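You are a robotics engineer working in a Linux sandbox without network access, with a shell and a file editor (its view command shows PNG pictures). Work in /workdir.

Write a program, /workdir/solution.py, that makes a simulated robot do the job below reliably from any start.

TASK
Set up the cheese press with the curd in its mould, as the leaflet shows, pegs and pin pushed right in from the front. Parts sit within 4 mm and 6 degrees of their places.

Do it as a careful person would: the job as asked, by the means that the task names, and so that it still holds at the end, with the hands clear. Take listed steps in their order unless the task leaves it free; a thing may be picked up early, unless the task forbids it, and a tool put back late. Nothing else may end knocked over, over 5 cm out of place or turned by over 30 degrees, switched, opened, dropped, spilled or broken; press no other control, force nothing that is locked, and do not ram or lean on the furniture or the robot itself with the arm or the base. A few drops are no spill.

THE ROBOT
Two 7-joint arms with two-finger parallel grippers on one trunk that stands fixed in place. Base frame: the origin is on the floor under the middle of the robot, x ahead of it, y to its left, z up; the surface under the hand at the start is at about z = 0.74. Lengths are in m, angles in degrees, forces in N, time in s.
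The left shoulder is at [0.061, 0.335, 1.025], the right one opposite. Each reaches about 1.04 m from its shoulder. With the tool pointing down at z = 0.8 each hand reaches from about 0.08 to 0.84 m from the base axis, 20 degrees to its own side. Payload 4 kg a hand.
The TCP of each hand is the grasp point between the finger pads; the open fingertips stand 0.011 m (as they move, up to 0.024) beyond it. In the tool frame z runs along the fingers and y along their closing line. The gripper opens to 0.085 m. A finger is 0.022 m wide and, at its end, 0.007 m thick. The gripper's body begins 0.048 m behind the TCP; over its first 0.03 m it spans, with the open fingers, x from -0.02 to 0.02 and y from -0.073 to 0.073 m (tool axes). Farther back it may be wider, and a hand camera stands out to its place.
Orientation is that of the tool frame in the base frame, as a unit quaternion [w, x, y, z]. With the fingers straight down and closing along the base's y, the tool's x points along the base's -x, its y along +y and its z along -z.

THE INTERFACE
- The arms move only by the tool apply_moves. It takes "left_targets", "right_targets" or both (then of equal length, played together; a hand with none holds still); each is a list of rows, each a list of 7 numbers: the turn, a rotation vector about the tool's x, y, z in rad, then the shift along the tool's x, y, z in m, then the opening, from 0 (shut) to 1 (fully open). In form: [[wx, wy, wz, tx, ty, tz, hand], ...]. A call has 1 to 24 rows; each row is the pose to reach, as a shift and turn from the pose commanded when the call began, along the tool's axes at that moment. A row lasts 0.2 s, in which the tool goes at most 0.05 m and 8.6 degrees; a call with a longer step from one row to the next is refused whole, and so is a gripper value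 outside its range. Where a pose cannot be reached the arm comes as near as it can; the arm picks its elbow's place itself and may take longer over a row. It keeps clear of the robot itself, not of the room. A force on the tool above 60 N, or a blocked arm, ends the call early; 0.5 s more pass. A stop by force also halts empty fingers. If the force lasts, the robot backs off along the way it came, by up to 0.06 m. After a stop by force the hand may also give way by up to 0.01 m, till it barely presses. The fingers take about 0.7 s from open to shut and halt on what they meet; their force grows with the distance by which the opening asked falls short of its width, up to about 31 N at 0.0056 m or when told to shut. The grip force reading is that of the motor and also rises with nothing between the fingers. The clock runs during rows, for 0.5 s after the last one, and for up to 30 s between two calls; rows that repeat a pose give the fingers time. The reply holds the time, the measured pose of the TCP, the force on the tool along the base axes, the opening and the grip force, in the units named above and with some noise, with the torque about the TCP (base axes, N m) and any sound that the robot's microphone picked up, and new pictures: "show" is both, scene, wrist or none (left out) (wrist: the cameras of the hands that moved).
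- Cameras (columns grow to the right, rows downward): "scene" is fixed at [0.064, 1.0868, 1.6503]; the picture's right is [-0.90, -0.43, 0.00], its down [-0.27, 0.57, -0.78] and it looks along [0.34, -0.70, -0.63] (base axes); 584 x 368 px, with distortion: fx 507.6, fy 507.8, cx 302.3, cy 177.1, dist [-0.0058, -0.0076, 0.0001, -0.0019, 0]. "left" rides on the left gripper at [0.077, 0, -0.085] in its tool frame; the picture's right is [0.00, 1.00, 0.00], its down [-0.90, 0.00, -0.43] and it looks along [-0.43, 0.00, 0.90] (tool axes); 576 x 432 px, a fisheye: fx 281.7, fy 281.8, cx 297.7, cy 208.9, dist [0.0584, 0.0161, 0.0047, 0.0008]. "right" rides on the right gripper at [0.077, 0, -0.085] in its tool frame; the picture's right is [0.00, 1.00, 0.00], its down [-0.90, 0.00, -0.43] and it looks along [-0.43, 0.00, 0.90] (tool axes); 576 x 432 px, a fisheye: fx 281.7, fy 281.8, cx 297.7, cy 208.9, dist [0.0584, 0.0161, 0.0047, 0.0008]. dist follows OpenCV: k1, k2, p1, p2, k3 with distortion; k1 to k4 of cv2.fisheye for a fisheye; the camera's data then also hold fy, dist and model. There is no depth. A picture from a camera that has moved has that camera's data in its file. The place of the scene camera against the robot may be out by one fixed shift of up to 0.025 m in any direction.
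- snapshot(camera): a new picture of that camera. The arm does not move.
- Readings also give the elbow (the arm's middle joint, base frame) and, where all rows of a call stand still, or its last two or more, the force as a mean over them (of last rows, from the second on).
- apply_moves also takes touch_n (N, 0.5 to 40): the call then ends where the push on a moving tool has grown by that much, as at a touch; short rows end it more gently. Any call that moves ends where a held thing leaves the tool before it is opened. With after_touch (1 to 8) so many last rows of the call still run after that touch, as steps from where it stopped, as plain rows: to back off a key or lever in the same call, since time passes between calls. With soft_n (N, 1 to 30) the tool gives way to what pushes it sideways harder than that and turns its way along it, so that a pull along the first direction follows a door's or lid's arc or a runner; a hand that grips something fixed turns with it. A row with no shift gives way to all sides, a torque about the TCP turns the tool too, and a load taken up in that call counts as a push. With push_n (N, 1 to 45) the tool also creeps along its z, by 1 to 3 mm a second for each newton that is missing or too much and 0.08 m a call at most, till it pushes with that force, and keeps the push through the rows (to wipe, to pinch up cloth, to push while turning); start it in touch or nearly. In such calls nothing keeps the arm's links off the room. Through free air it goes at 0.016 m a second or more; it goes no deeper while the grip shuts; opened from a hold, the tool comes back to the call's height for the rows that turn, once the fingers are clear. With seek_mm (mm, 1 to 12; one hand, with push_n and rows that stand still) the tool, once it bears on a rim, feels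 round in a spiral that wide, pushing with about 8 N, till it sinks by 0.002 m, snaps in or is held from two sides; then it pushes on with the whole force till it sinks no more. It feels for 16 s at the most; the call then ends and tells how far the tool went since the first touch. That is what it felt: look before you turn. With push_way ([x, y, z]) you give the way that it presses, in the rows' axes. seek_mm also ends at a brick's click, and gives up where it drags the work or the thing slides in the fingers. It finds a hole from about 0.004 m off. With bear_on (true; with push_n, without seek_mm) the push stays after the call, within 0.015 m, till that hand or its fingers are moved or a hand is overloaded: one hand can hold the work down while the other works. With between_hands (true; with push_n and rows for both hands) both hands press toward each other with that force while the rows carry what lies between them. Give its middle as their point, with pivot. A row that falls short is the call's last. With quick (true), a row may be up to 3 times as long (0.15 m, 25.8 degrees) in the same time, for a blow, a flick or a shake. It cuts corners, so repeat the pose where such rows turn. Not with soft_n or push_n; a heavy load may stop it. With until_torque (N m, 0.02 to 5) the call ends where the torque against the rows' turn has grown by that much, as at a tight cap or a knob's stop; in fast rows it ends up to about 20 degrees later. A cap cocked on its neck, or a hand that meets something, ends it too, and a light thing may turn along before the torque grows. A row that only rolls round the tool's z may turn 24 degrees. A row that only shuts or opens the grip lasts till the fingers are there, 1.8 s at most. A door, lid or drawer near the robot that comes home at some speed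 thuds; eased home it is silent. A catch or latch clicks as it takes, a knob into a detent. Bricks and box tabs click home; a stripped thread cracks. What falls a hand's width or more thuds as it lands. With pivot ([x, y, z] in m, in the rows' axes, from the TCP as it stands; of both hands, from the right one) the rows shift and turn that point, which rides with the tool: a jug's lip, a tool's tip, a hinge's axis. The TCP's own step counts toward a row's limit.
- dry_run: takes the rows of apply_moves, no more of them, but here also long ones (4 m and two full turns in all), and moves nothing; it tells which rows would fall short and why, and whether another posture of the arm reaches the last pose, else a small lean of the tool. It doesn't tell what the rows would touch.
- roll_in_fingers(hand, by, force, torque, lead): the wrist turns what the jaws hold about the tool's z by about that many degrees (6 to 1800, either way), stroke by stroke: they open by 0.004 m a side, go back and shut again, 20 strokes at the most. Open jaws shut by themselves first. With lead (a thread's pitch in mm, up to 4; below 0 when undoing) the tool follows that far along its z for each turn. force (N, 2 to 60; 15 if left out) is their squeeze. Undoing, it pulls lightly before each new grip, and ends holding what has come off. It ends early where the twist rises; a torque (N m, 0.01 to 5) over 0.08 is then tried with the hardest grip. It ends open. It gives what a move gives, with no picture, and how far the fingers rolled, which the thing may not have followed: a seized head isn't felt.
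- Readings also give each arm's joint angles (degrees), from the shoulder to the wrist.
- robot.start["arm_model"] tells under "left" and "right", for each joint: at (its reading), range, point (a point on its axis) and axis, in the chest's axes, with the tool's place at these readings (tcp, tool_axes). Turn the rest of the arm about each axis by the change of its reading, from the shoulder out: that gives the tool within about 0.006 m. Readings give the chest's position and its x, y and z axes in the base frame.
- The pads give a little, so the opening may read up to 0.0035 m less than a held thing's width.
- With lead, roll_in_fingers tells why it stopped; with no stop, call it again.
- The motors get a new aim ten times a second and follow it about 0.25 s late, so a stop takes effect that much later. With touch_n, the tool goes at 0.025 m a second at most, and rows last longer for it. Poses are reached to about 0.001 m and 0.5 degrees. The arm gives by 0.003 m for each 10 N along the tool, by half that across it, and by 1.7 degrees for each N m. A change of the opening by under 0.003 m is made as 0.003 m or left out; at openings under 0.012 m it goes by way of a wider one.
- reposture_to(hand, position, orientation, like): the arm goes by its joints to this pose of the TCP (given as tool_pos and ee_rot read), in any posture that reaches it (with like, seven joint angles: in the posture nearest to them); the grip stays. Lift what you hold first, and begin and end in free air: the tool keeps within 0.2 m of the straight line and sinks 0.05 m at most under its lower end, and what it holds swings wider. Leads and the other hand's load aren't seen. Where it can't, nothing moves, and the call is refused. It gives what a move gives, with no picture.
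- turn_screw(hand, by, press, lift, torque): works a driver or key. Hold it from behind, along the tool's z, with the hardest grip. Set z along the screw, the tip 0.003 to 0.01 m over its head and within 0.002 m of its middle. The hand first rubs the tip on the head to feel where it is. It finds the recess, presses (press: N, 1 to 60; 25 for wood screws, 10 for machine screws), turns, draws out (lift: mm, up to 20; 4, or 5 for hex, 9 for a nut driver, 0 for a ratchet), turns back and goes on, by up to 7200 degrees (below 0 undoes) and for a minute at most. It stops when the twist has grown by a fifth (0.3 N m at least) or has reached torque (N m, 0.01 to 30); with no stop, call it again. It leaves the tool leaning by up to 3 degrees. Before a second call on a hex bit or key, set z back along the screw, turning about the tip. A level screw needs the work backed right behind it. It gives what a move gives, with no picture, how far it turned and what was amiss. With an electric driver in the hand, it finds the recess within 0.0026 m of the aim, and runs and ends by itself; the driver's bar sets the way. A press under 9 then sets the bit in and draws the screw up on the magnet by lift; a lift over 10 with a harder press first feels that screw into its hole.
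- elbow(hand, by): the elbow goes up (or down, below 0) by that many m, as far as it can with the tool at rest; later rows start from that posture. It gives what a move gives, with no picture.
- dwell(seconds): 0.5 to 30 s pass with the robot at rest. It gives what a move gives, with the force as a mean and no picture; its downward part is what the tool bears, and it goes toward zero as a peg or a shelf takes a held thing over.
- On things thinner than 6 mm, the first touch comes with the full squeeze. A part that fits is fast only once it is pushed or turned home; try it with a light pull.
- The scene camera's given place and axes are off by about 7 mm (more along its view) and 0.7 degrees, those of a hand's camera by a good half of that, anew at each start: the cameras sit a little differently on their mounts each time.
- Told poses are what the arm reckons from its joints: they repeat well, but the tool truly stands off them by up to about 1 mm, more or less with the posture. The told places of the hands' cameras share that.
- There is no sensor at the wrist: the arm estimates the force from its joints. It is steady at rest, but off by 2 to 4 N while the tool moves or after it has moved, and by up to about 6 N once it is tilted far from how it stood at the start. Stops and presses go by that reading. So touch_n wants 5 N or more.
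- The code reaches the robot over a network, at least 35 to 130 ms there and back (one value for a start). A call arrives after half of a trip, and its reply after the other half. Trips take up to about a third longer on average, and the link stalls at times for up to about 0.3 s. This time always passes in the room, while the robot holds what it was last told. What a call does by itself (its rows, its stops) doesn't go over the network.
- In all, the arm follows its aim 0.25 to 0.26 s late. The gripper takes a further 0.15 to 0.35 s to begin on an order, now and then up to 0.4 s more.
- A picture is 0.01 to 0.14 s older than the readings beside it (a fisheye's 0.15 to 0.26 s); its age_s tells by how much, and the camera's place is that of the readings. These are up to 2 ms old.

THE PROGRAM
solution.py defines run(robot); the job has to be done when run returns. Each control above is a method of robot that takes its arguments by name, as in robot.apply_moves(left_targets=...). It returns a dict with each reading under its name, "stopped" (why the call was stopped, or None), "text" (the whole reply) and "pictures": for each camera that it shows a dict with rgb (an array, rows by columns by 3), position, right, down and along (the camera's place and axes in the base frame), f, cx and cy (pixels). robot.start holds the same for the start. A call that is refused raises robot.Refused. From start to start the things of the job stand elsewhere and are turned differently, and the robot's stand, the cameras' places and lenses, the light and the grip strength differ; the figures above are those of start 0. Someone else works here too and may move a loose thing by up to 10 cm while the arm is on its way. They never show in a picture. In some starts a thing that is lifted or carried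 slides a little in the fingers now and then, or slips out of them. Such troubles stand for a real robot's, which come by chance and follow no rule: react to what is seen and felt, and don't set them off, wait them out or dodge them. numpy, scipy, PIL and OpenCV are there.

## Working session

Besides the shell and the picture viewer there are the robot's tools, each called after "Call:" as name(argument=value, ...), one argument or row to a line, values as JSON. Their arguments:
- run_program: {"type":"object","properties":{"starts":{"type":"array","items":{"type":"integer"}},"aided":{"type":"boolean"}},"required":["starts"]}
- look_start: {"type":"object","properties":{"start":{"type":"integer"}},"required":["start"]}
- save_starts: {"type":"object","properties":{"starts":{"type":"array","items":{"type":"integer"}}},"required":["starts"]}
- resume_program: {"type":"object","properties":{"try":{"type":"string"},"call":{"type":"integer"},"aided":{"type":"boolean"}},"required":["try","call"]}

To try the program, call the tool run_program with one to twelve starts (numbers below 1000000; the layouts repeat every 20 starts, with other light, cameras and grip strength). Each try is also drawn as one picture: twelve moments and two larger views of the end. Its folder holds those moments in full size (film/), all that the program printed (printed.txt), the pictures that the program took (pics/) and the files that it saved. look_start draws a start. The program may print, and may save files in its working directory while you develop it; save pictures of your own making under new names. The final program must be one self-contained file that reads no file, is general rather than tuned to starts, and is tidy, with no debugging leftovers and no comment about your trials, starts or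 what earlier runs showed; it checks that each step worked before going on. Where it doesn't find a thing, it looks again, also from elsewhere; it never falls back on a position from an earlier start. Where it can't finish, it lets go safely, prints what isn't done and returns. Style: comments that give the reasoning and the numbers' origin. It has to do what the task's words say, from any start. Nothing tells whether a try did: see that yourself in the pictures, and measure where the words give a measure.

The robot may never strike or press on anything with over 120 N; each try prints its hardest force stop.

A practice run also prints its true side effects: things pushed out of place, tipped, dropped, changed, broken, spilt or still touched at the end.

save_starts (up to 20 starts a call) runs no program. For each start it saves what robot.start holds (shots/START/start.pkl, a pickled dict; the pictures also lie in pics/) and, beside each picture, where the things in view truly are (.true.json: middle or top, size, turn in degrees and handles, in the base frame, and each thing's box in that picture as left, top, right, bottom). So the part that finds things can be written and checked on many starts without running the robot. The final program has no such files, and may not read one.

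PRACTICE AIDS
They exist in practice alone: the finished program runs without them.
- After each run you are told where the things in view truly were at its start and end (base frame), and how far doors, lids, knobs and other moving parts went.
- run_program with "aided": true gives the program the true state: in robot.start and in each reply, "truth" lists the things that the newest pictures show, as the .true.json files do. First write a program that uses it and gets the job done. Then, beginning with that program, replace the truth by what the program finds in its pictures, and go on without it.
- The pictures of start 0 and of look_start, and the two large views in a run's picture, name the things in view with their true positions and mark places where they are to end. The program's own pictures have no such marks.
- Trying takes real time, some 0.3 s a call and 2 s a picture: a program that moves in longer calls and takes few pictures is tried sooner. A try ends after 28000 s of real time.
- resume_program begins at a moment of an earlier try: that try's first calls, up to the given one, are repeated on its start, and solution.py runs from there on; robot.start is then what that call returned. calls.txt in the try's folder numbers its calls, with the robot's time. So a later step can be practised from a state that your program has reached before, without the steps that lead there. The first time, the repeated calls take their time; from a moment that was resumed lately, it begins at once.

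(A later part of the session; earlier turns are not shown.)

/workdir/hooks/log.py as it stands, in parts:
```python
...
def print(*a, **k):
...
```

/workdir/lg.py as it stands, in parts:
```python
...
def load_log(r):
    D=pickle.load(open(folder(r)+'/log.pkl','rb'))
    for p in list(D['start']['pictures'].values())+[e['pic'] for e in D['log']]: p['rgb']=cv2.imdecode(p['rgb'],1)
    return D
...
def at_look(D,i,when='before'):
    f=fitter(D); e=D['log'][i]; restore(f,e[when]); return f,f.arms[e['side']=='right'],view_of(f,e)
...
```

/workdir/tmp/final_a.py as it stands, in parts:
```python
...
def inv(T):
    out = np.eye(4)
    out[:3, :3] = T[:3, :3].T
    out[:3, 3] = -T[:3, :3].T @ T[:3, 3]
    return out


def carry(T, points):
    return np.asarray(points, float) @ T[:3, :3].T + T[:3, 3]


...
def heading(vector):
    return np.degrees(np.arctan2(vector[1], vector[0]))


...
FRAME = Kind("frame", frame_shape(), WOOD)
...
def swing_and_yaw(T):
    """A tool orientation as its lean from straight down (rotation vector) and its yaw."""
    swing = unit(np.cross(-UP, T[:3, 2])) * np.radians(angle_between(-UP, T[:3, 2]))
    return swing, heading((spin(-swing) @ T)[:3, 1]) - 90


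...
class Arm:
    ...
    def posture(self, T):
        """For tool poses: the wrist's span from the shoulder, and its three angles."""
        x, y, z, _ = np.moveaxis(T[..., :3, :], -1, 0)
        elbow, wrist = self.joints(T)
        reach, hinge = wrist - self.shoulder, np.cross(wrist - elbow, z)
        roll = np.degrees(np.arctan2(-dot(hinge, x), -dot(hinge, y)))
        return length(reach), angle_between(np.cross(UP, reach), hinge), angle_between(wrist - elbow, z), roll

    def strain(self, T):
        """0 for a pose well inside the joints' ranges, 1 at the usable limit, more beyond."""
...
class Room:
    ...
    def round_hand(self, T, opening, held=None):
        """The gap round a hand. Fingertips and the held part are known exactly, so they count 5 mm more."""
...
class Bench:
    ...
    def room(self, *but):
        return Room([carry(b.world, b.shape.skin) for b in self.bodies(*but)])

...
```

```bash
cd /workdir; cat src/h_skill.py src/i_run.py
```

```text
# ---------------------------------------------------------------- keeping track of things

class Watcher(Bench):
    """Keeps the believed poses up to date from each new picture."""

    def place_of(self, kind):
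        return Place(kind, next(b for k, b in self.things.items() if k.name == kind.on), kind.seat)

    def lose(self, body, why):
        """Gives up what is believed about a part, so that it will be sought anew."""
        self.last_seen = carry(self.things.pop(body.kind).world, body.shape.middle)
        raise Trouble(f"the {body.kind.name} {why}")

    def track(self, views, body):
        """Brings the pose of a loose thing up to date; False if it is no longer about there."""
        others, before = self.bodies(body), body.T
        if refit(views, body, on_table(body, 2, 2, 0.7), on_table(body, 8, 10), others) > SURE:
            return True
        body.T = before
        found = find(views, body.kind, [b for b in others if body not in b.chain()],
                     around(carry(before, body.shape.middle), 0.14))
        if found:
            body.T = found.T
        return bool(found)

    def look(self, arm):
        """Takes a picture, and follows up on anything near that somebody has moved."""
        view = arm.look()
        for body in self.bodies(self.things.get(LEAFLET)):
            if (not body.parent and length(carry(view.pose_of(body), body.shape.middle)) < 0.2 + body.shape.radius
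                    and view.shown(body, self.bodies()) > 0.5 and support([view], body, self.bodies(body)) < 0.25):
                self.track([view], body)
        return view

    def refit_press(self, views, on):
        """Refits the frame, and the part on it that takes the next one, as these pictures show them."""
        frame = self.things[FRAME]
        frame.T = shift(*frame.T[:2, 3], TABLE_Z) @ turn("z", heading(frame.T[:3, 0]))
        refit(views, frame, spread(1, 1, 0.7, 0.03, 0.03, 0.08), spread(6, 6, 0, 0, 0, 3), self.bodies(frame))
        if on is not frame:
            doubt = spread(*on.kind.play[:5], 0 if on.kind.round else on.kind.play[5])
            # Until it is pinned, the lever is nearly balanced and easily pushed out of place.
            loose = on.kind is LEVER and seeing(views, on, ())
            refit(views, on, doubt, spread(12, 1, 10, 0, 4, 1) if loose else None, self.bodies(on))

    def check_hold(self, arm, view, hidden=False):
        """Finds how the part sits in the fingers now. A part that is partly `hidden` may match poorly."""
        body, others = arm.held, self.bodies(arm.held)

        def attempt(span, doubt):
            body.T = arm.hold
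            if span is not None:
                lock_on([view], body, spread_in(np.eye(4), body.T, span), others)
            fit([(view, body)], {body: spread_in(np.eye(4), body.T, doubt)}, others, (4, 3, 2, 2))
            return support([view], body, others), body.T

        # One picture tells little about depth, so the simplest story that fits it is believed:
        # the part has stayed, or has slid along the fingers, or has moved anyhow between the pads.
        score, T = attempt(None, spread(0.5, 0.2, 0.5, 1, 0.7, 1))
        for enough, gain, span, doubt in ((0.75, 0.1, spread(0, 0, 13), spread(0.5, 0.2, 1.5, 1, 0.7, 1)),
                                          (0.25, 0.25, spread(10, 0, 10, 0, 15, 0), spread(2, 0.2, 2, 1, 2, 1))):
            if score < enough:
                found = attempt(span, doubt)
                if found[0] > max(score + gain, SURE if hidden else 0.3):
                    score, T = found
                    arm.hold = T
        body.T = T
        if score < 0.3 and arm.width < arm.opening + 1:    # nothing to see, and nothing that halts the fingers
            arm.held = None
            self.lose(body, "has slipped out of the fingers")
        if score < 0.2 and not hidden:
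            raise Trouble(f"the {body.kind.name} has shifted in the fingers")

    def check_push(self, arm, view):
        """Finds by how much a hard push has shoved the held part back between the pads."""
        body, others, found = arm.held, self.bodies(arm.held), []
        for back in range(0, 16, 2):
            body.T = arm.hold @ at(-back)
            found.append(refit([view], body, spread(0.5, 0.5, 0.5, 0, 1, 1), None, others))
        back = 2 * np.argmax(found) if max(found) > max(found[0] + 0.1, 0.35) else 0
        arm.hold = body.T = arm.hold @ at(-back)
        return back * MM

    def seen_at(self, views, body, place):
        """Whether the pictures show a part at or near its place; it then has the pose that they show."""
        body.T, body.parent, others = place.T, place.on, self.bodies(body)
        if not place.on:
            return self.track(views, body)
        self.refit_press(views, place.on)
        if body.kind.backing:                          # it may stand out by any amount
            body.T = place.T @ at(-14)
            lock_on(views, body, spread(16, 0.5, 0.5), others)
        if body.kind is CURD:                          # it has no sharp edges, and no room to sit askew
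            return paint(views, body, others, TAN) > 0.3
        if body.kind is PAN:                           # so flat that only a free fit shows an edge that is on the cleats
            fit([(view, body) for view in views], {body: spread(*[2.5] * 6)}, others, (8, 7, 6, 5, 4))
        about = np.where(abs(place.own_way) * (body.kind.round or body.kind.alike is SQUARE), 0, 1)
        return (refit(views, body, spread(1, 1, 1, *about), spread(5, 5, 5, *5 * about), others) > 0.35
                and paint(views, body, others) > 0.08)

    def is_home(self, kind, share=0.63):
        """Whether a part was last seen in its seat, within a share of the 4 mm and 6 degrees allowed.
        Standing high counts more: it means that the part is perched on something."""
        body = self.things.get(kind)
        if not body or not body.parent or not body.parent.kind:
            return False
        offset = carry(body.T, body.shape.middle) - carry(kind.seat, body.shape.middle)
        return (max(length(offset), (body.T - kind.seat)[2, 3] + 0.8 * MM) < 4 * MM * share
                and min(gap(body.T, kind.seat @ s)[1] for s in kind.alike) < 6 * share)

    def locate(self, views, kind, area):
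        """A part as these pictures show it: any way up on the table or the frame's base, or in its seat."""
        body, frame = Body(kind.shape, kind=kind), self.things[FRAME]
        of_press = [view for view in views if view.shown(frame, ()) > 0.6]
        found = (find(views, kind, self.bodies(), area, kind.rests, leaning=True),
                 find(views, kind, [Body(UPRIGHTS, frame.T), *self.bodies(frame)], around(frame.T[:3, 3], 0.17),
                      [at(z=BASE_Z) @ rest for rest in kind.rests]),
                 of_press and self.seen_at(of_press, body, self.place_of(kind)) and body)
        return max(filter(None, found), key=lambda b: support(views, b, self.bodies()), default=None)

    def search(self, kind):
        """Looks for a part that isn't where it should be: near where it was last seen, in its seat,
        then all over the table. A match counts once it has stood up to a close look."""
        self.things.pop(kind, None)
        below, seat, views = np.r_[self.last_seen[:2], TABLE_Z], self.place_of(kind).world[:3, 3], []
        for look, area in ((lambda: self.look_at(below, FAR), around(below, 0.2)),
                           (lambda: self.look_at(seat), around(seat, 0.25)),
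                           (lambda: self.look_round(STATIONS), TABLE_AREA),
                           (lambda: self.look_round(SECOND_STATIONS), TABLE_AREA)):
            views += look()
            body = self.locate(views, kind, area)
            if body:
                middle = carry(body.world, body.shape.middle)
                close = self.look_at(middle)
                views += close
                body = self.locate(views[-4:], kind, around(middle, 0.1))
                if body and support(close, body, self.bodies()) > 0.35:
                    self.things[kind] = body
                    return
        raise Trouble(f"the {kind.name} is nowhere to be seen")


# ---------------------------------------------------------------- taking and putting

TOUCH = 7.0            # N: the force reading wanders by up to 4 N while the arm moves
PUSH = 19.0            # N: a push ends within 5 N of this; at 25 N the press slides even when held down
CAUGHT = 4 * MM        # a peg that is this deep in its tight hole stays there when let go
NUDGES = (0, 0), (0, 1.2), (0, -1.2), (1.2, 0), (-1.2, 0)      # mm across the way in, tried when a part sticks


class Fitter(Watcher):
    """Takes parts and puts them in place, looking before and after each move that matters."""

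    def hover(self, arm, body, grasp):
        """Brings the open hand above a part, wherever that is by now; returns the grasp's pose on it."""
        for _ in range(4):
            _, k = easiest_pick(arm, self.room_for(arm, body), body, grasp)
            if k is None:
                raise NoWay(f"the {arm.side} hand can't get at the {body.kind.name}")
            in_part = body.kind.alike[k] @ grasp.T
            T = body.world @ in_part
            self.travel(arm, moved(T, UP * hover_height(body, T)))
            view = self.look(arm)
            if body.parent:
                self.refit_press([view], body)
            elif not self.track([view], body):
                self.lose(body, "is no longer where it was")
            if gap(T, body.world @ in_part)[0] < 0.008:
                return in_part, view
        raise Trouble(f"the {body.kind.name} doesn't stay in one place")

    @contextmanager
    def gripping(self, arm, body, grasp):
        """Comes down on a part and grips it; afterwards the hand rises again."""
        self.park(self.other(arm))
        if arm.twisted:
            self.park(arm)
        arm.set_fingers(grasp.opening)
        in_part, view = self.hover(arm, body, grasp)
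        T = body.world @ in_part
        above = moved(T, UP * hover_height(body, T))
        arm.move(above)
        try:
            stopped = arm.move(T, 0.004, touch_n=TOUCH)
            views, others = [view, arm.look()], self.bodies(body)
            fit([(v, body) for v in views], {body: on_table(body, 1.5, 1.5, 0.7)}, others, (3, 2, 2))
            if stopped:
                arm.setbacks.append(above)
            if stopped or (support(views[1:], body, others) < 0.3     # a round part may still be rolling
                           and refit(views[1:], body, on_table(body, 3, 3, 1), None, others) < 0.3):
                self.lose(body, "isn't between the fingers")
            arm.move(body.world @ in_part)
            self.grip(arm, body, grasp, in_part)
            yield
        finally:
            arm.withdraw(UP, above)

    def take(self, arm, body, grasp):
        """Lifts a part; one that sits askew in the press is drawn out the way it went in."""
        seat = body.parent and self.place_of(body.kind)
        with self.gripping(arm, body, grasp):
            if seat:
                arm.withdraw(-seat.way, moved(arm.aim, -seat.way * seat.standoff))
        self.check_hold(arm, arm.look())

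    def roll_upright(self, arm, body, grasp):
        """For a lever on its side. It would swing down if it were lifted by the spike, so it is rolled over."""
        with self.gripping(arm, body, grasp):
            arm.follow(rolling(body.world, grasp))
            arm.set_fingers(grasp.opening)
            self.last_seen, arm.held = carry(body.world, body.shape.middle), None
        self.search(body.kind)

    def grip(self, arm, body, grasp, in_part):
        if body.kind is CURD:
            # It pushes back by about 0.65 N for each mm under 50.5, and by less once it has settled. 1 N carries
            # its 75 g and leaves no dent. The fingers make no steps under 3 mm, so each try starts wider.
            for opening in (48.5, 47.5, 47.5):
                arm.set_fingers(56)
                arm.set_fingers(opening)
                first = arm.squeeze
                arm.set_fingers(opening)
                if first + arm.squeeze > 2.6 and arm.squeeze > 0.5:
                    break
            body.shape = curd_shape(arm.width)
        else:
            # 8 mm short gives about 20 N. What has to be pushed in needs the quarter more that shutting gives.
            arm.set_fingers(0 if body.kind.binds else grasp.width - 8)
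            if not -5 < arm.width - grasp.width < 3:
                width = arm.width
                arm.set_fingers(grasp.opening)
                self.lose(body, f"halts the fingers at {width:.0f} mm instead of {grasp.width:.0f}")
        # The pads centre and square the part; along them it stays where it was.
        error = twist(inv(body.world @ in_part) @ arm.hand.T) * (1, 0, 1, 0, 1, 0)
        body.T, body.parent = inv(grasp.T @ untwist(error)), arm.hand
        arm.held, arm.hold, arm.grasp = body, body.T, grasp

    def sight(self, arm, place, hidden=False):
        """One picture of both the held part and its place, so that the camera's own errors cancel."""
        view = self.look(arm)
        self.check_hold(arm, view, hidden)
        if place.on:
            self.refit_press([view], place.on)
            if place.kind is PIN and not self.is_home(LEVER):
                raise Trouble("the lever has left its place")

    def bring(self, arm, place):
        """Carries the held part to where its way in begins; returns the place, turned to suit the hand."""
        body = arm.held
        for _ in range(4):
            _, k = easiest_put(arm, self.room_for(arm), place, inv(body.T), arm.grasp.width)
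            if k is None:
                raise NoWay(f"the {arm.side} hand can't bring the {body.kind.name} to its place")
            turned = Place(body.kind, place.on, place.T @ body.kind.alike[k])
            self.travel(arm, turned.tool(body, turned.standoff))
            self.sight(arm, turned)
            if gap(arm.aim, turned.tool(body, turned.standoff))[0] < 0.01:
                return turned
        raise Trouble(f"the {body.kind.name} can't be lined up")

    def line_up(self, arm, place, aside):
        """Brings the held part to the mouth of its way in, by sight."""
        body = arm.held
        arm.withdraw(-place.way, place.tool(body, place.travel))
        for _ in range(3 if place.on else 0):
            arm.move(place.tool(body, place.travel))
            self.sight(arm, place)
            if gap(arm.aim, place.tool(body, place.travel))[0] < 1.2 * MM:
                break
        arm.move(moved(place.tool(body, place.travel), aside))

    def slide_in(self, arm, place, aside):
        """Slides a part that fits loosely into its place; returns whether it got there."""
        body = arm.held
        self.line_up(arm, place, aside)
        for _ in range(2):                             # a second time if the part has slid back on the way
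            end = place.drop(inv(body.T), arm.grasp.width) or -place.push
            stopped = arm.move(moved(place.tool(body, end), aside), 0.002, touch_n=TOUCH)
            self.sight(arm, place, hidden=True)
            short = place.short(body) - max(end, 0)
            if stopped or short < 2 * MM:
                break
        # After a touch the hand gives way by about 1.5 mm; a part that sits on a rim is 5 mm short or more.
        return short < 4 * MM

    def stroke(self, arm, place, aside):
        """Pushes the held part on by 10 mm, or home, as far as it will go; then takes the load off it."""
        body, before = arm.held, place.short(arm.held)
        end, sliding = before - 10 * MM if before > 15 * MM else -0.5 * MM, 12
        # Across first, since under load it wouldn't shift. Then the aim runs ahead of the hand,
        # which gives by 0.4 to 0.7 mm a newton.
        for lead in (0, *np.arange(6, 32, 2) * MM):
            arm.move(moved(place.tool(body, before - lead), aside), 0.002)
            push, short = -arm.force @ place.way, place.short(body)
            if short > 3 * MM:
                sliding = max(push, 10)
            if short < end or push > min(sliding + 3, PUSH):       # near home, more force means that it is there
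                break
        arm.move(moved(place.tool(body, place.short(body)), aside))

    def push_in(self, arm, place, aside):
        """Pushes a peg or the pin in as far as it goes; returns whether it is deep enough to stay."""
        body, binds = arm.held, arm.held.kind.binds * MM
        if place.short(body) > binds:                  # once its tip has caught, it is nudged where it is
            self.line_up(arm, place, aside)
            arm.move(moved(place.tool(body, binds), aside), 0.002, touch_n=TOUCH)
        resting, gain, slid = place.on.T, np.inf, 0
        while gain > 1.5 * MM and slid < 4 * MM and place.short(body) > 1.5 * MM:
            if body.kind is PIN:                       # from the fork's hole on, it takes the fork to the post's
                place.on.T = PINNED
            before = place.short(body)
            self.stroke(arm, place, aside)
            # Only a look tells whether the part went in, or slid in the fingers, or took the press along.
            view = arm.look()
            self.refit_press([view], place.on)
            slid += self.check_push(arm, view)
            gain = before - place.short(body)
            if before > binds - 8 * MM and length(inv(place.world)[1:3] @ body.world[:, 3]) > 4 * MM:
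                raise Trouble(f"the {body.kind.name} has missed its hole")
        if place.short(body) > binds:
            place.on.T = resting
        if slid >= 4 * MM and place.short(body) > binds - CAUGHT:
            raise Trouble(f"the {body.kind.name} slides in the fingers instead of going in")
        return slid >= 4 * MM or place.short(body) < binds - 2 * CAUGHT

    def bear_down(self, helper, T, way):
        """Presses on the frame's base at the pose T, against a push along `way`; returns whether that holds."""
        for force in (45, 35):                         # far out, the arm counts as blocked under the full force
            idle = helper.force
            helper.move(T, 0.004, touch_n=TOUCH)
            # As the arm gives, it shoves the press sideways by 10 to 25 N. That is turned against the push.
            for give in (0, 0.35 * MM, 0.35 * MM):
                shove = (helper.force - idle) * (1, 1, 0)
                aim = moved(helper.aim, give * (shove - way * np.clip(shove @ way, 8, 14)))
                if helper.follow([aim] * 8, push_n=force, push_way=(-UP @ T[:3, :3]).tolist(), bear_on=True):
                    break
            if helper.force[2] > 25:
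                return True
            helper.lift_off()
        return False

    @contextmanager
    def press_held_down(self, arm, place):
        """Pegs and pin take 5 to 17 N, and the press tips over at 6 N. So meanwhile the other hand
        bears on its base with shut fingers."""
        helper, home = self.other(arm), place.tool(arm.held, 0)
        helper.set_fingers(0)
        for _, T in holding_poses(helper, self.room(arm.held), place, arm, home, spare=6):
            with suppress(Trouble):
                self.travel(helper, moved(T, UP * 0.03))
                if arm.robot_agrees(between(arm.aim, home)) and self.bear_down(helper, T, place.way):
                    break
        else:
            arm.setbacks.append(arm.aim)
            raise NoWay(f"the {helper.side} hand can't hold the press down")
        try:
            yield
        finally:
            helper.lift_off()
        self.park(helper)

    def put(self, arm, place):
        """Puts the held part in its place, lets go and looks where it really is."""
        body, place = arm.held, self.bring(arm, place)
        outside, tight = place.tool(body, place.standoff), place.on and body.kind.binds
        insert = self.push_in if tight else self.slide_in
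        with self.press_held_down(arm, place) if tight else nullcontext():
            try:
                fitted = any(insert(arm, place, place.across(nudge)) for nudge in (NUDGES if place.on else NUDGES[:1]))
                # A tight part that has caught is left there, to be squeezed home.
                if not fitted and not (tight and place.short(body) < body.kind.binds * MM - CAUGHT):
                    arm.setbacks.append(outside)
                    raise Trouble(f"the {body.kind.name} doesn't go in")
                arm.set_fingers(release_opening(arm.grasp.width))
                body.shape, body.T, body.parent, arm.held = body.kind.shape, place.T, place.on, None
                if abs(arm.aim[2, 1]) > 0.4:           # one finger is under the part, and would tip it back
                    arm.move(arm.aim @ at(z=-20), 0.006)
            finally:
                arm.withdraw(-place.way, outside)
        self.confirm(arm, body, place)

    def confirm(self, arm, body, place):
        """Looks where a part has come to rest, and from two more sides if that isn't as expected,
        or if it is the pan, on which all else stands."""
        views = [arm.look()]
        if not self.seen_at(views, body, place) or place.on and (body.kind is PAN or not self.is_home(body.kind)):
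            if not self.seen_at(views + self.look_at(place.world[:3, 3]), body, place):
                self.lose(body, "isn't where it was put")

    def squeeze_home(self, body):
        """For a peg or pin that still stands out: the fingers span its head and the back of the press,
        and squeeze."""
        kind, seat = body.kind, self.place_of(body.kind)
        width = kind.span - (inv(seat.T) @ body.T)[0, 3] / MM
        # First squarely, until its tip meets the back pad; then beside the tip.
        stages = (0, np.ptp(kind.shape.corners[:, 0]) / MM), (ASIDE, kind.span)
        _, arm, lean, flip = easiest_clamp(seat, width, self.room(body), self.arms)
        if not arm:
            raise NoWay(f"no hand can span the {kind.name}")
        self.park(self.other(arm))
        arm.set_fingers(width + 12)
        T = seat.world @ clamp(kind, width, lean, flip, 0)
        self.travel(arm, moved(T, -0.05 * T[:3, 2]))
        self.refit_press([self.look(arm)], seat.on)
        try:
            for aside, least in stages:
                if arm.move(seat.world @ clamp(kind, width, lean, flip, aside), 0.004, touch_n=TOUCH):
                    raise Trouble(f"the fingers didn't get round the {kind.name}")
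                # The fingers close on their middle, so the hand follows by half of each step.
                gain = np.inf
                while gain > 0.7 and width > least - 2:
                    arm.opening = width - 10
                    arm.follow([seat.world @ clamp(kind, max(width - 4, least), lean, flip, aside)] * 5)
                    gain, width = width - arm.width, arm.width
                arm.set_fingers(width + 12)
                self.refit_press([arm.look()], seat.on)
        finally:
            arm.withdraw(-T[:3, 2], moved(T, -0.05 * T[:3, 2]))
        self.confirm(arm, body, seat)

    def set_down(self, arm):
        """Frees a hand by laying its part on the table."""
        self.park(self.other(arm))
        body, room = arm.held, self.room_for(arm)
        self.check_hold(arm, arm.look(), hidden=True)
        _, place = cheapest(
            sorted(table_places(body, room), key=lambda option: option[0]),
            lambda place, limit: easiest_put(arm, room, place, inv(body.T), arm.grasp.width, limit)[0])
        if not place:
            raise NoWay(f"there is no room to lay the {body.kind.name} down")
        self.put(arm, place)

    def advance(self, kind):
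        """One move that brings a part nearer to its seat, or into it."""
        for arm in self.arms:
            if arm.held:
                self.set_down(arm)
        if kind not in self.things:
            return self.search(kind)
        if kind is PIN and not self.things[PIN].parent and not self.is_home(LEVER):
            return self.advance(LEVER)
        body = self.things[kind]
        if body.parent and kind.backing:
            return self.squeeze_home(body)
        if kind is LEVER and abs(body.world[2, 1]) > 0.7:
            _, arm, grasp = easiest_righting(body, self.room(body), self.arms)
            if arm:
                return self.roll_upright(arm, body, grasp)
        arm, grasp, place = next_move(body, self.place_of(kind), self.room(body), self.arms)
        self.take(arm, body, grasp)
        self.put(arm, place)

    def fit_part(self, kind):
        for arm in self.arms:
            arm.setbacks.clear()
        # A part that won't go any nearer is left once it is within the tolerance.
        for share in (0.63,) * 3 + (0.9,) * 9:
            try:
                self.advance(kind)
            except Trouble as trouble:
                print(f"Trying again: {trouble}.")
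            if self.is_home(kind, share):
                return
        raise Trouble(f"the {kind.name} couldn't be fitted")

    def stand_clear(self):
        """Lays down what a hand still holds, and takes both hands away."""
        for arm in self.arms * 3:
            with suppress(Trouble):
                if arm.held:
                    self.set_down(arm)
                self.park(arm)


def run(robot):
    fitter = Fitter(robot)
    try:
        fitter.survey()
        for kind in STEPS:
            fitter.fit_part(kind)
    except Trouble as trouble:
        print(f"Stopping: {trouble}.")
    fitter.stand_clear()
    undone = [kind.name for kind in STEPS if not fitter.is_home(kind, 1)]
    print(f"Not fitted: {', '.join(undone)}." if undone else "The press is set up.")
```

```bash
cd /workdir; cat lg.py; cat hooks/log.py; ls runs/057_start110 runs/058_start130; python3 lg.py 057_start110 | sed -n 20,45p; grep -n "" runs/058_start130/calls.txt | sed -n 85,125p; cat runs/058_start130/printed.txt
```

```text
"""python3 lg.py RUN [idx ...] [-s scale] [-b] : list looks or draw overlays (after state; -b before) to tmp/a.png"""
from off import *
from prog import *
ALL={k.name:k for k in [FRAME,SAUCER,LEAFLET]+STEPS}
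def folder(r): return sorted(glob.glob(f'/workdir/runs/{r}*'))[0] if not str(r).startswith('/') else r
def load_log(r):
    D=pickle.load(open(folder(r)+'/log.pkl','rb'))
    for p in list(D['start']['pictures'].values())+[e['pic'] for e in D['log']]: p['rgb']=cv2.imdecode(p['rgb'],1)
    return D
def restore(f,s):
    f.things={ALL[n]:Body(ALL[n].shape,T.copy(),None,ALL[n]) for n,(T,p) in s['things'].items()}
    hands={a.side:a.hand for a in f.arms}
    for n,(T,p) in s['things'].items(): f.things[ALL[n]].parent=hands.get(p) or (f.things[ALL[p]] if p else None)
    for a in f.arms:
        d=s['arms'][a.side]; a.mount.T,a.hand.T,a.aim,a.opening,a.width=d['mount'],d['hand'],d['aim'],d['opening'],d['width']
        a.hold=d.get('hold')
        a.held=d['held'] and f.things[ALL[d['held']]]
        if d['held']=='curd': a.held.shape=curd_shape(a.width)
        if d['grasp']: a.grasp=Grasp.__new__(Grasp); a.grasp.__dict__.update(d['grasp'])
def fitter(D): return Fitter(types.SimpleNamespace(start=D['start']))
def view_of(f,e):
    a=f.arms[e['side']=='right']; keep=a.hand.T,a.width; a.read(e['reply']); v=View(e['pic'],a); a.hand.T,a.width=keep; return v
def at_look(D,i,when='before'):
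    f=fitter(D); e=D['log'][i]; restore(f,e[when]); return f,f.arms[e['side']=='right'],view_of(f,e)
if __name__=='__main__':
    args=sys.argv[1:]; scale=1; when='after'; crop=None; raw=False
    if '-s' in args: k=args.index('-s'); scale=float(args[k+1]); del args[k:k+2]
    if '-c' in args: k=args.index('-c'); crop=list(map(int,args[k+1].split(','))); del args[k:k+2]
    if '-b' in args: args.remove('-b'); when='before'
    if '-r' in args: args.remove('-r'); raw=True
    D=load_log(args[0])
    if len(args)==1:
        last=None
        for i,e in enumerate(D['log']):
            if e['step']!=last: print(f"\n{e['step']}:",end=' '); last=e['step']
            print(f"{i}{e['side'][0]}@{e['call']}:{e['who'].split('<')[0]}",end=' ')
        print()
    else:
        ims=[]
        for i in map(int,args[1:]):
            f,a,v=at_look(D,i,when); bs=f.bodies()
            im=overlay(v,[] if raw else bs,bs,scale,[(0,0,255) if b is a.held else (0,255,0) for b in bs])
            if crop: im=im[int(crop[1]*scale):int(crop[3]*scale),int(crop[0]*scale):int(crop[2]*scale)].copy()
            cv2.putText(im,f"{i} {D['log'][i]['who'].split('<')[0]}",(4,14),0,0.5,(255,255,0),1); ims.append(im)
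        grid(ims,max(1,min(len(ims),int(1800/ims[0].shape[1]))),'/workdir/tmp/a.png')
def residuals(v,bodies,others,scale=2,gain=6,reach=3):
    im=(np.clip(cv2.resize(v.rgb[:,:,::-1],None,fx=scale,fy=scale,interpolation=cv2.INTER_CUBIC)/255.,0,1)**0.7*255).astype(np.uint8)
    for b in bodies:
        _,uv,n=v.edges_of(b,others)
        if not len(uv): continue
        off,con=v.search(uv,n,reach)
        for p,d,o,c in zip(uv,n,off,con):
            q=(p+0.5)*scale-0.5; col=(0,255,0) if c>6 else (0,200,255) if c>3 else (255,0,0)
            cv2.circle(im,tuple(np.round(q).astype(int)),1,col,-1)
            if c>3: cv2.line(im,tuple(np.round(q).astype(int)),tuple(np.round(q+d*o*scale*gain).astype(int)),(0,0,255),1)
    return im


# ======================= development hook: logging and checkpoints
import pickle, time, traceback, base64, zlib
np.set_printoptions(precision=1, suppress=True, linewidth=200)
_ALL = {k.name: k for k in [FRAME, SAUCER, LEAFLET] + STEPS}
_LOG, _CALLS, _T0 = [], [0], time.time()
import builtins
_STORY = []
def print(*a, **k):
    if 'file' in k: return builtins.print(*a, **k)
    text = ' '.join(map(str, a))
    with open('story.txt', 'a' if _STORY else 'w') as f: f.write(text + k.get('end', '\n'))
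    _STORY.append(1)
    if not text.lstrip().startswith(('in:', 'seen', 'L', 'hold', 'BACK', '[', 'l', 'r', 'Trying again: the left arm was', 'Trying again: the right arm was', 'SEARCH')) or 'end call' in text or text.startswith('Looking'):
        builtins.print(text.replace('Trying again: ', '').replace(' has slipped out of the fingers', ' slipped'), end=' ')


def _state(f):
    def pname(p):
        return None if p is None else p.kind.name if p.kind else next(a.side for a in f.arms if a.hand is p)
    return dict(things={k.name: (b.T.copy(), pname(b.parent)) for k, b in f.things.items()},
                arms={a.side: dict(mount=a.mount.T.copy(), hand=a.hand.T.copy(), aim=a.aim.copy(), opening=a.opening,
                                   width=a.width, hold=a.hold, held=a.held and a.held.kind.name,
                                   grasp=a.grasp and dict(a.grasp.__dict__)) for a in f.arms})


def _restore(f, s):
    f.things = {_ALL[n]: Body(_ALL[n].shape, T, None, _ALL[n]) for n, (T, p) in s['things'].items()}
    hands = {a.side: a.hand for a in f.arms}
    for n, (T, p) in s['things'].items():
        f.things[_ALL[n]].parent = hands.get(p) or (f.things[_ALL[p]] if p else None)
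    for a in f.arms:
        d = s['arms'][a.side]
        a.mount.T, a.hand.T, a.aim, a.opening, a.width = d['mount'], d['hand'], d['aim'], d['opening'], d['width']
        a.hold = d.get('hold')
        a.held = d['held'] and f.things[_ALL[d['held']]]
        if d['grasp']:
            a.grasp = Grasp.__new__(Grasp); a.grasp.__dict__.update(d['grasp'])


class _Robot:
    def __init__(self, robot, start):
        self._r, self.start, self.Refused = robot, start, robot.Refused
        self.trace = open('trace.txt', 'w')

    def __getattr__(self, name):
        def call(**kw):
            _CALLS[0] += 1
            r = getattr(self._r, name)(**kw)
            side = 'left' if 'left_targets' in kw else 'right' if 'right_targets' in kw else kw.get('hand')
            if name == 'dry_run':
                if 'fall short' in r['text']:
                    print(_CALLS[0], 'dry', r['text'][:300], file=self.trace)
            elif side:
                rows = kw.get(side + '_targets', [[0] * 7])
                who = '<'.join(fr.name for fr in traceback.extract_stack()[-3:-7:-1])
                print(_CALLS[0], f"t={r['time_s']:.0f}", side[0], who, len(rows), np.array(rows[-1][3:6]) * 1e3,
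                      {k: v for k, v in kw.items() if 'targets' not in k} or '', 'pos', np.array(r[side + '_tool_pos']) * 1e3, 'F', r[side + '_force'],
                      'w', round(r[side + '_grip_width'] * 1e3, 1), 'g', r[side + '_grasp_force'], r['stopped'] or '',
                      [l for l in r['text'].splitlines() if 'sound' in l.lower() or 'hear' in l.lower()] or '', file=self.trace, flush=True)
            return r
        return call


_FITTER = []
_init, _armlook = Fitter.__init__, Arm.look


def _finit(self, robot):
    _init(self, robot); _FITTER.append(self)


def _look(arm):
    f = _FITTER[0]
    if _LOG and 'after' not in _LOG[-1]:
        _LOG[-1]['after'] = _state(f)
    view = _armlook(arm)
    pic = dict(arm.reply['pictures'][arm.side]); pic['rgb'] = cv2.imencode('.png', np.asarray(pic['rgb']))[1]
    _LOG.append(dict(call=_CALLS[0], side=arm.side, pic=pic, before=_state(f), who='<'.join(fr.name for fr in traceback.extract_stack()[-2:-6:-1] if fr.name != 'look'),
                     step=_STEP[0], reply={k: v for k, v in arm.reply.items() if k != 'pictures'}))
    return view


_follow = Arm.follow


def _afollow(arm, poses, **o):
    if _LOG and 'after' not in _LOG[-1]:
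        _LOG[-1]['after'] = _state(_FITTER[0])
    r = _follow(arm, poses, **o)
    if r and 'fell short' in r and 'lift_off' not in [fr.name for fr in traceback.extract_stack()]:
        print('SHORT', arm.reply['text'][:420], '...', arm.reply[arm.side + '_joint angles'], poses[-1][:3, 3] * 1e3)
    return r


_unwind = Arm.unwind
def _dunwind(arm):
    j = arm.reply[arm.side + '_joint angles']
    _unwind(arm)
    if _STEP[0] != 'survey': print(f"UNWIND{arm.side[0]}{np.round(j[:3])}>{np.round(arm.reply[arm.side + '_joint angles'][:3])}", end=' ')
Arm.unwind = _dunwind
_STEP, _MARKS, _fit_part = ['survey'], {}, Fitter.fit_part


def _fit(self, kind, *a):
    _STEP[0] = kind.name
    _MARKS.setdefault(kind.name, (_CALLS[0], _state(self)))
    print(f'\n[{kind.name} c{_CALLS[0]} L{len(_LOG)}]', end=' ')
    return _fit_part(self, kind, *a)


def _six(T):
    return '(' + ' '.join(f'{v:.1f}' for v in twist(T) * [1e3, 1e3, 1e3, 57.3, 57.3, 57.3]).replace('-0.0', '0').replace('0.0', '0') + ')'


_take, _hold, _seen, _insert = Fitter.take, Watcher.check_hold, Watcher.seen_at, Fitter.slide_in


def _dtake(self, arm, body, grasp):
    print(f'{arm.side[0]}{body.kind.grasps.index(grasp)}', end=' ')
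    return _take(self, arm, body, grasp)


def _dhold(self, arm, view, hidden=False):
    body, before = arm.held, arm.hold
    try:
        _hold(self, arm, view, hidden)
    finally:
        s = support([view], body, self.bodies(body))
        c = np.array([0, 0, 0.012]); D = body.T @ inv(before); D[:3, 3] = carry(D, c) - c
        if arm.hold is not before or s < 0.45 or length(D[:3, 3]) > 0.001:
            print(f"L{len(_LOG) - 1}{'SLID' if arm.hold is not before else 'hold'}{_six(D)}{s:.2f}", end=' ')


def _dseen(self, views, body, place):
    ok = _seen(self, views, body, place)
    o = self.bodies(body)
    if not ok and 'locate' in [fr.name for fr in traceback.extract_stack()]: return ok
    print(f"seen{'' if ok else '-NOT'}{_six(inv(place.T) @ body.T)}{support(views, body, o):.2f}/{paint(views, body, o):.2f}", end=' ')
    return ok


def _dinsert(self, arm, place, nudge):
    ok = _insert(self, arm, place, nudge)
    print(f"in{'' if ok else '-NOT'}:{(place.tool(arm.held, 0) - arm.hand.T)[:3, 3] @ place.way * 1e3:.1f}", end=' ')
    return ok


_push_in = Fitter.push_in
def _dpush(self, arm, place, aside):
    f = self.things[FRAME]; T0 = f.T; h = self.other(arm)
    ok = _push_in(self, arm, place, aside)
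    print(f"hold{carry(inv(f.T), h.hand.T[:3, 3])[:2] * 1e3}{angle_between(h.hand.T[:3, 2], -UP):.0f}deg F{h.force} push{'' if ok else '-NOT'}:{place.short(arm.held) * 1e3:.1f} frame{_six(inv(T0) @ f.T)}", end=' ')
    return ok


_cp = Watcher.check_push
def _dcp(self, arm, view):
    b = _cp(self, arm, view)
    if b: print(f'BACK{b * 1e3:.0f}', end=' ')
    return b
Watcher.check_push = _dcp
_search = Watcher.search
def _dsearch(self, kind):
    print(f'SEARCH@L{len(_LOG)}', end=' '); _search(self, kind); b = self.things[kind]
    print(f'found{carry(b.world, b.shape.middle) * 1e3}tilt{angle_between(b.world[:3, 2], UP):.0f}', end=' ')
Watcher.search = _dsearch
Fitter.take, Watcher.check_hold, Watcher.seen_at, Fitter.slide_in, Fitter.push_in = _dtake, _dhold, _dseen, _dinsert, _dpush
Fitter.__init__, Arm.look, Arm.follow, Fitter.fit_part = _finit, _look, _afollow, _fit
_run = run
RESUME = None


def run(robot):
    start = dict(robot.start)
    if RESUME:
        first, _CALLS[0], name, state, last = min(pickle.loads(zlib.decompress(base64.b64decode(RESUME))),
            key=lambda e: sum(length(e[3]['arms'][s]['hand'][:3, 3] - start[s + '_tool_pos']) for s in HANDS))
        if last:
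            del STEPS[1 + next(i for i, k in enumerate(STEPS) if k.name.startswith(last)):]
        start = {**first, **start, 'pictures': {s: dict(p, rgb=np.zeros((432, 576, 3), np.uint8)) for s, p in first['pictures'].items()}}
        Fitter.survey = lambda self: (_restore(self, state), setattr(self, 'last_seen', min(self.arms, key=lambda a: a.hand.T[2, 3]).hand.T[:3, 3]))
        del STEPS[:[k.name for k in STEPS].index(name)]
    try:
        _run(_Robot(robot, start))
    except SystemExit:
        pass
    except Exception:
        print(" < ".join(f"{f.name}:{f.lineno}" for f in traceback.extract_tb(__import__("sys").exc_info()[2])[::-1]))
        print(traceback.format_exc().splitlines()[-1])
    finally:
        if _LOG and 'after' not in _LOG[-1]:
            _LOG[-1]['after'] = _state(_FITTER[0])
        start['pictures'] = {s: dict(p, rgb=cv2.imencode('.png', np.asarray(p['rgb']))[1]) for s, p in start['pictures'].items() if s != 'scene'}
        pickle.dump(dict(start=start, log=_LOG, marks=_MARKS, end=_state(_FITTER[0])), open('log.pkl', 'wb'))
        print(f'\n[end call {_CALLS[0]} {time.time() - _T0:.0f}s]')
runs/057_start110:
calls.txt
film
film.png
log.pkl
pics
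printed.txt
solution.py
story.txt
trace.txt

runs/058_start130:
calls.txt
film
film.png
pics
printed.txt
solution.py
85:85 187.9 s apply_moves
86:86 189.3 s apply_moves
87:87 189.4 s dry_run
88:88 191.8 s apply_moves
89:89 193.0 s apply_moves
90:90 193.9 s dry_run
91:91 198.9 s apply_moves
92:92 200.1 s apply_moves
93:93 201.3 s apply_moves
94:94 201.5 s dry_run
95:95 206.5 s apply_moves
96:96 210.9 s apply_moves
97:97 212.1 s apply_moves
98:98 213.7 s dry_run
99:99 218.7 s apply_moves
100:100 222.5 s apply_moves
101:101 223.7 s apply_moves
102:102 223.8 s dry_run
103:103 227.6 s apply_moves
104:104 228.8 s apply_moves
105:105 233.6 s apply_moves
106:106 233.7 s dry_run
107:107 238.8 s apply_moves
108:108 240.0 s apply_moves
109:109 240.9 s apply_moves
110:110 242.4 s apply_moves
111:111 243.6 s apply_moves
112:112 244.4 s apply_moves
113:113 244.6 s dry_run
114:114 249.6 s apply_moves
115:115 253.4 s apply_moves
116:116 254.6 s apply_moves
117:117 254.8 s dry_run
118:118 259.8 s apply_moves
119:119 264.2 s apply_moves
120:120 265.4 s apply_moves
121:121 267.0 s dry_run
122:122 272.1 s apply_moves
123:123 275.7 s apply_moves
124:124 276.9 s apply_moves
125:125 277.0 s dry_run
Trying again: the left arm was stopped on its way: the arm fell short.
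Trying again: the mould is no longer where it was.
Trying again: the mould isn't between the fingers.
Trying again: the mould isn't between the fingers.
Trying again: the mould isn't between the fingers.
Trying again: the mould isn't between the fingers.
Trying again: the mould isn't between the fingers.
Stopping: the mould couldn't be fitted.
Not fitted: mould, liner, curd, follower, guide bar, left peg, right peg, plunger, lever, pivot pin, large weight, small weight.
```

```bash
cd /workdir; export OMP_NUM_THREADS=1 OPENBLAS_NUM_THREADS=1 PYTHONPATH=$PYTHONPATH:/workdir:/workdir/tmp; python3 lg.py 057_start110 | head -5; sed -n 104,116p runs/057_start110/trace.txt; ls runs/058_start130/pics | head -70 | tr '\n' ' '; ls runs/058_start130/film
```

```text
survey: 0r@7:look_round 1r@10:look_round 2r@13:look_round 3r@16:look_round 4l@21:look_round 5l@24:look_round 6l@27:look_round 7l@30:look_round 
whey cup: 8l@34:hover 9l@37:gripping 10l@41:take 11l@44:sight 12l@46:sight 13l@49:sight 14l@52:confirm 
drip pan: 15l@56:hover 16l@59:gripping 17l@63:take 18l@67:set_down 19l@71:look_at 20l@74:look_at 21l@77:look_at 22l@80:look_at 23l@84:hover 24l@87:gripping 25l@91:take 26l@95:sight 27l@97:sight 28l@99:sight 29l@102:sight 30l@105:confirm 31l@108:look_at 32l@111:look_at 
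mould: 33l@118:hover 34l@121:gripping 35l@125:take 36l@129:sight 37l@131:sight 38l@134:sight 39l@137:sight 40l@140:sight 41l@143:sight 42l@146:sight 43l@149:sight 44l@152:sight 45l@155:sight 46l@158:sight 47l@160:set_down 48l@163:sight 49l@167:sight 50l@170:confirm 51l@173:hover 52l@176:gripping 53l@180:take 54l@185:sight 55l@187:sight 56l@190:sight 57l@193:sight 58l@196:sight 59l@199:sight 60l@201:sight 61l@204:sight 62l@207:sight 63l@209:sight 64l@212:sight 65l@215:confirm 
128 t=258 l _afollow<_dropping<travel<bring 2 [ 0.4  0.2 53.3]  pos [651.  131.1 874.7] F [0.3, 1.6, -1.6] w 74.8 g 21.0  
129 t=259 l _afollow<_dropping<look<_look 3 [0. 0. 0.] {'show': 'wrist'} pos [650.8 131.  874.8] F [0.0, 1.7, -1.5] w 74.8 g 21.0  
130 t=260 l _afollow<_dropping<move<line_up 1 [ 0.5 -0.  13.2]  pos [650.2 131.  862. ] F [0.0, 0.8, -1.0] w 74.8 g 21.1  
131 t=261 l _afollow<_dropping<look<_look 3 [0. 0. 0.] {'show': 'wrist'} pos [650.4 131.1 861.4] F [0.6, 0.5, -0.8] w 74.8 g 20.8  
132 t=262 l _afollow<_dropping<move<line_up 1 [ 0.4  0.2 -0.2]  pos [650.7 131.2 861.3] F [-0.3, 1.2, -2.1] w 74.8 g 21.2  
133 t=265 l _afollow<_dropping<move<slide_in 11 [ 0.2  0.  21. ] {'touch_n': 7.0} pos [650.7 131.1 850.7] F [0.2, 1.9, -0.3] w 74.8 g 21.0 stopped in row 9 (left hand): the force on the tool changed by as much as was asked; the commanded pose now lies on the row's line, as far along as the tool got 
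134 t=266 l _afollow<_dropping<look<_look 3 [0. 0. 0.] {'show': 'wrist'} pos [650.7 131.2 850.7] F [0.4, 2.0, -0.4] w 74.8 g 20.6  
135 t=267 l _afollow<_dropping<move<withdraw 2 [ -0.1  -0.  -10.7]  pos [650.7 131.9 861.2] F [-0.5, -0.5, -0.9] w 74.8 g 20.4  
136 t=268 l _afollow<_dropping<move<line_up 1 [ 0.7 -0.1 -0. ]  pos [649.9 131.8 861.3] F [-0.4, -0.1, 0.5] w 74.8 g 20.5  
137 t=269 l _afollow<_dropping<look<_look 3 [0. 0. 0.] {'show': 'wrist'} pos [649.8 132.1 861. ] F [-0.3, 0.1, 0.5] w 74.8 g 20.8  
138 t=270 l _afollow<_dropping<move<line_up 1 [-1.2  0.8 -0.5]  pos [651.9 131.8 862. ] F [-0.2, 0.6, -0.4] w 74.8 g 21.1  
139 t=272 l _afollow<_dropping<move<slide_in 11 [ 0.2 -0.  21. ] {'touch_n': 7.0} pos [651.2 131.8 853.6] F [-0.6, -0.6, 0.6] w 74.8 g 20.6 stopped in row 8 (left hand): the force on the tool changed by as much as was asked; the commanded pose now lies on the row's line, as far along as the tool got 
140 t=273 l _afollow<_dropping<look<_look 3 [0. 0. 0.] {'show': 'wrist'} pos [651.2 131.9 853.6] F [-0.3, -0.8, 0.2] w 74.8 g 21.3  
000_left.json 000_left.png 000_right.json 000_right.png 000_scene.json 000_scene.png 009_right.json 009_right.png 013_right.json 013_right.png 017_right.json 017_right.png 021_right.json 021_right.png 027_left.json 027_left.png 031_left.json 031_left.png 035_left.json 035_left.png 039_left.json 039_left.png 044_left.json 044_left.png 048_left.json 048_left.png 053_left.json 053_left.png 057_left.json 057_left.png 059_left.json 059_left.png 063_left.json 063_left.png 066_left.json 066_left.png 071_left.json 071_left.png 075_left.json 075_left.png 079_left.json 079_left.png 086_left.json 086_left.png 088_left.json 088_left.png 092_left.json 092_left.png 095_left.json 095_left.png 099_left.json 099_left.png 102_left.json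 102_left.png 110_left.json 110_left.png 115_left.json 115_left.png 120_left.json 120_left.png 125_left.json 125_left.png 128_left.json 128_left.png 133_left.json 133_left.png 136_left.json 136_left.png 142_left.json 142_left.png 00_0s.png
01_21s.png
02_48s.png
03_92s.png
04_119s.png
05_143s.png
06_183s.png
07_219s.png
08_281s.png
09_330s.png
10_411s.png
11_464s.png
```

```bash
cd /workdir; export OMP_NUM_THREADS=1 OPENBLAS_NUM_THREADS=1 PYTHONPATH=$PYTHONPATH:/workdir:/workdir/tmp; python3 lg.py 057_start110 30 31 32 33 36 37; cat > tmp/t40.py <<'E'
from lg import *
np.set_printoptions(precision=1,suppress=True,linewidth=200)
D=load_log('057_start110')
for i in (30,31,32,33):
    e=D['log'][i]; r=e['reply']
    print(i,np.array(r['left_tool_pos'])*1e3,r['left_ee_rot'],r['left_joint angles'],r['left_force'],r['left_torque'],r['left_elbow'])
    f,a,v=at_look(D,i)
    T=v.tool; print(swing_and_yaw(T)[0]*57.3,swing_and_yaw(T)[1],a.posture(T),a.strain(T))
    fr=f.things[FRAME]; print('frame',fr.T[:3,3]*1e3,heading(fr.T[:3,0]),'hand in frame',carry(inv(fr.T),T[:3,3])*1e3, 'gap',f.room().round_hand(T,85),f.room().round_hand(T,12))
    print('aim',e['before']['arms']['left']['aim'][:3,3]*1e3)
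    print(r['text'][:300])
E
python3 tmp/t40.py
```

```text
30 [639.   84.3 849.6] [0.005, 0.986, -0.061, 0.155] [28.9, 43.0, 5.1, 83.9, 4.4, 36.5, -21.7] [1.0, -0.5, -1.7] [-0.03, 0.32, -0.04] [0.3139, 0.1959, 1.3319]
[ -1.7 -17.8   0. ] -187.06466340350926 (np.float64(0.5556219599527489), np.float64(10.517836006463373), np.float64(37.412493883151086), np.float64(-26.88548489990755)) 0.0
frame [601.2 170.6 740.2] 172.380925341238 hand in frame [-48.9  80.5 109.4] gap 0.01285694746901286 0.01285694746901286
aim [639.   84.3 849.6]
time_s: 215.3
left_tool_pos: [0.639, 0.0843, 0.8496]
left_ee_rot: [0.005, 0.986, -0.061, 0.155]
left_force: [1.0, -0.5, -1.7]
left_mean force: [0.92, -0.55, -1.7]
left_torque: [-0.03, 0.32, -0.04]
left_grip_width: 0.012
left_grasp_force: 0.0
left_joint angles: [28.9, 43.0, 5.1, 83.9, 4.4, 36.5, -21.
31 [652.1 201.8 925.6] [-0.124, -0.695, 0.698, -0.121] [-11.2, 48.4, -29.0, 63.9, 1.6, 68.7, 81.1] [-1.3, -0.5, -2.4] [-0.02, -0.09, 0.06] [0.3651, 0.3959, 1.307]
[-20.    0.2   0. ] 89.87056067820464 (np.float64(0.6251434755229547), np.float64(21.1359312991297), np.float64(71.03370105781585), np.float64(94.482041891167)) 0.0
frame [601.3 170.4 740.2] 172.38332362474958 hand in frame [-46.2 -37.9 185.4] gap 0.02 0.02
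aim [652.1 201.8 925.6]
time_s: 221.7
left_tool_pos: [0.6521, 0.2018, 0.9256]
left_ee_rot: [-0.124, -0.695, 0.698, -0.121]
left_force: [-1.3, -0.5, -2.4]
left_mean force: [-1.39, -0.52, -2.27]
left_torque: [-0.02, -0.09, 0.06]
left_grip_width: 0.012
left_grasp_force: 0.1
left_joint angles: [-11.2, 48.4, -29.0, 63.9, 1.6, 6
32 [593.9 128.5 950.8] [0.004, 0.981, -0.003, 0.192] [27.2, 27.2, 3.0, 93.8, 11.4, 39.2, -32.1] [15.8, -0.5, 28.5] [0.31, 0.35, -0.22] [0.2341, 0.2469, 1.399]
[ -0.6 -22.1   0. ] -180.29094944420888 (np.float64(0.5118690202771496), np.float64(14.031288899145343), np.float64(39.92880850331071), np.float64(-34.89033976477657)) 0.0
frame [601.3 170.4 740.2] 172.38332362474958 hand in frame [  1.8  42.5 210.6] gap 0.02 0.005579486350479135
aim [593.9 128.5 950.8]
time_s: 227.9
left_tool_pos: [0.5939, 0.1285, 0.9508]
left_ee_rot: [0.004, 0.981, -0.003, 0.192]
left_force: [15.8, -0.5, 28.5]
left_mean force: [15.88, -0.49, 28.46]
left_torque: [0.31, 0.35, -0.22]
left_grip_width: 0.012
left_grasp_force: 0.0
left_joint angles: [27.2, 27.2, 3.0, 93.8, 11.4, 39.2, 
33 [577.7 536.1 830.1] [0.003, 0.966, 0.257, 0.0] [-17.2, 45.5, 8.6, 79.8, -7.7, 55.4, -2.1] [0.4, -0.6, -2.2] [0.02, 0.02, 0.05] [0.3462, 0.4241, 1.3189]
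[-0.2 -0.   0. ] -150.20462892379288 (np.float64(0.5684095316540344), np.float64(0.26470775160852794), np.float64(54.934477306112335), np.float64(-8.358006475130017)) 0.0
frame [601.3 170.5 740. ] 172.39874532384417 hand in frame [  71.8 -359.3   90. ] gap 0.02 0.02
aim [577.7 536.1 830.1]
time_s: 240.4
left_tool_pos: [0.5777, 0.5361, 0.8301]
left_ee_rot: [0.003, 0.966, 0.257, 0.0]
left_force: [0.4, -0.6, -2.2]
left_mean force: [0.41, -0.56, -2.24]
left_torque: [0.02, 0.02, 0.05]
left_grip_width: 0.0848
left_grasp_force: 0.1
left_joint angles: [-17.2, 45.5, 8.6, 79.8, -7.7, 55.4, -2.1
```

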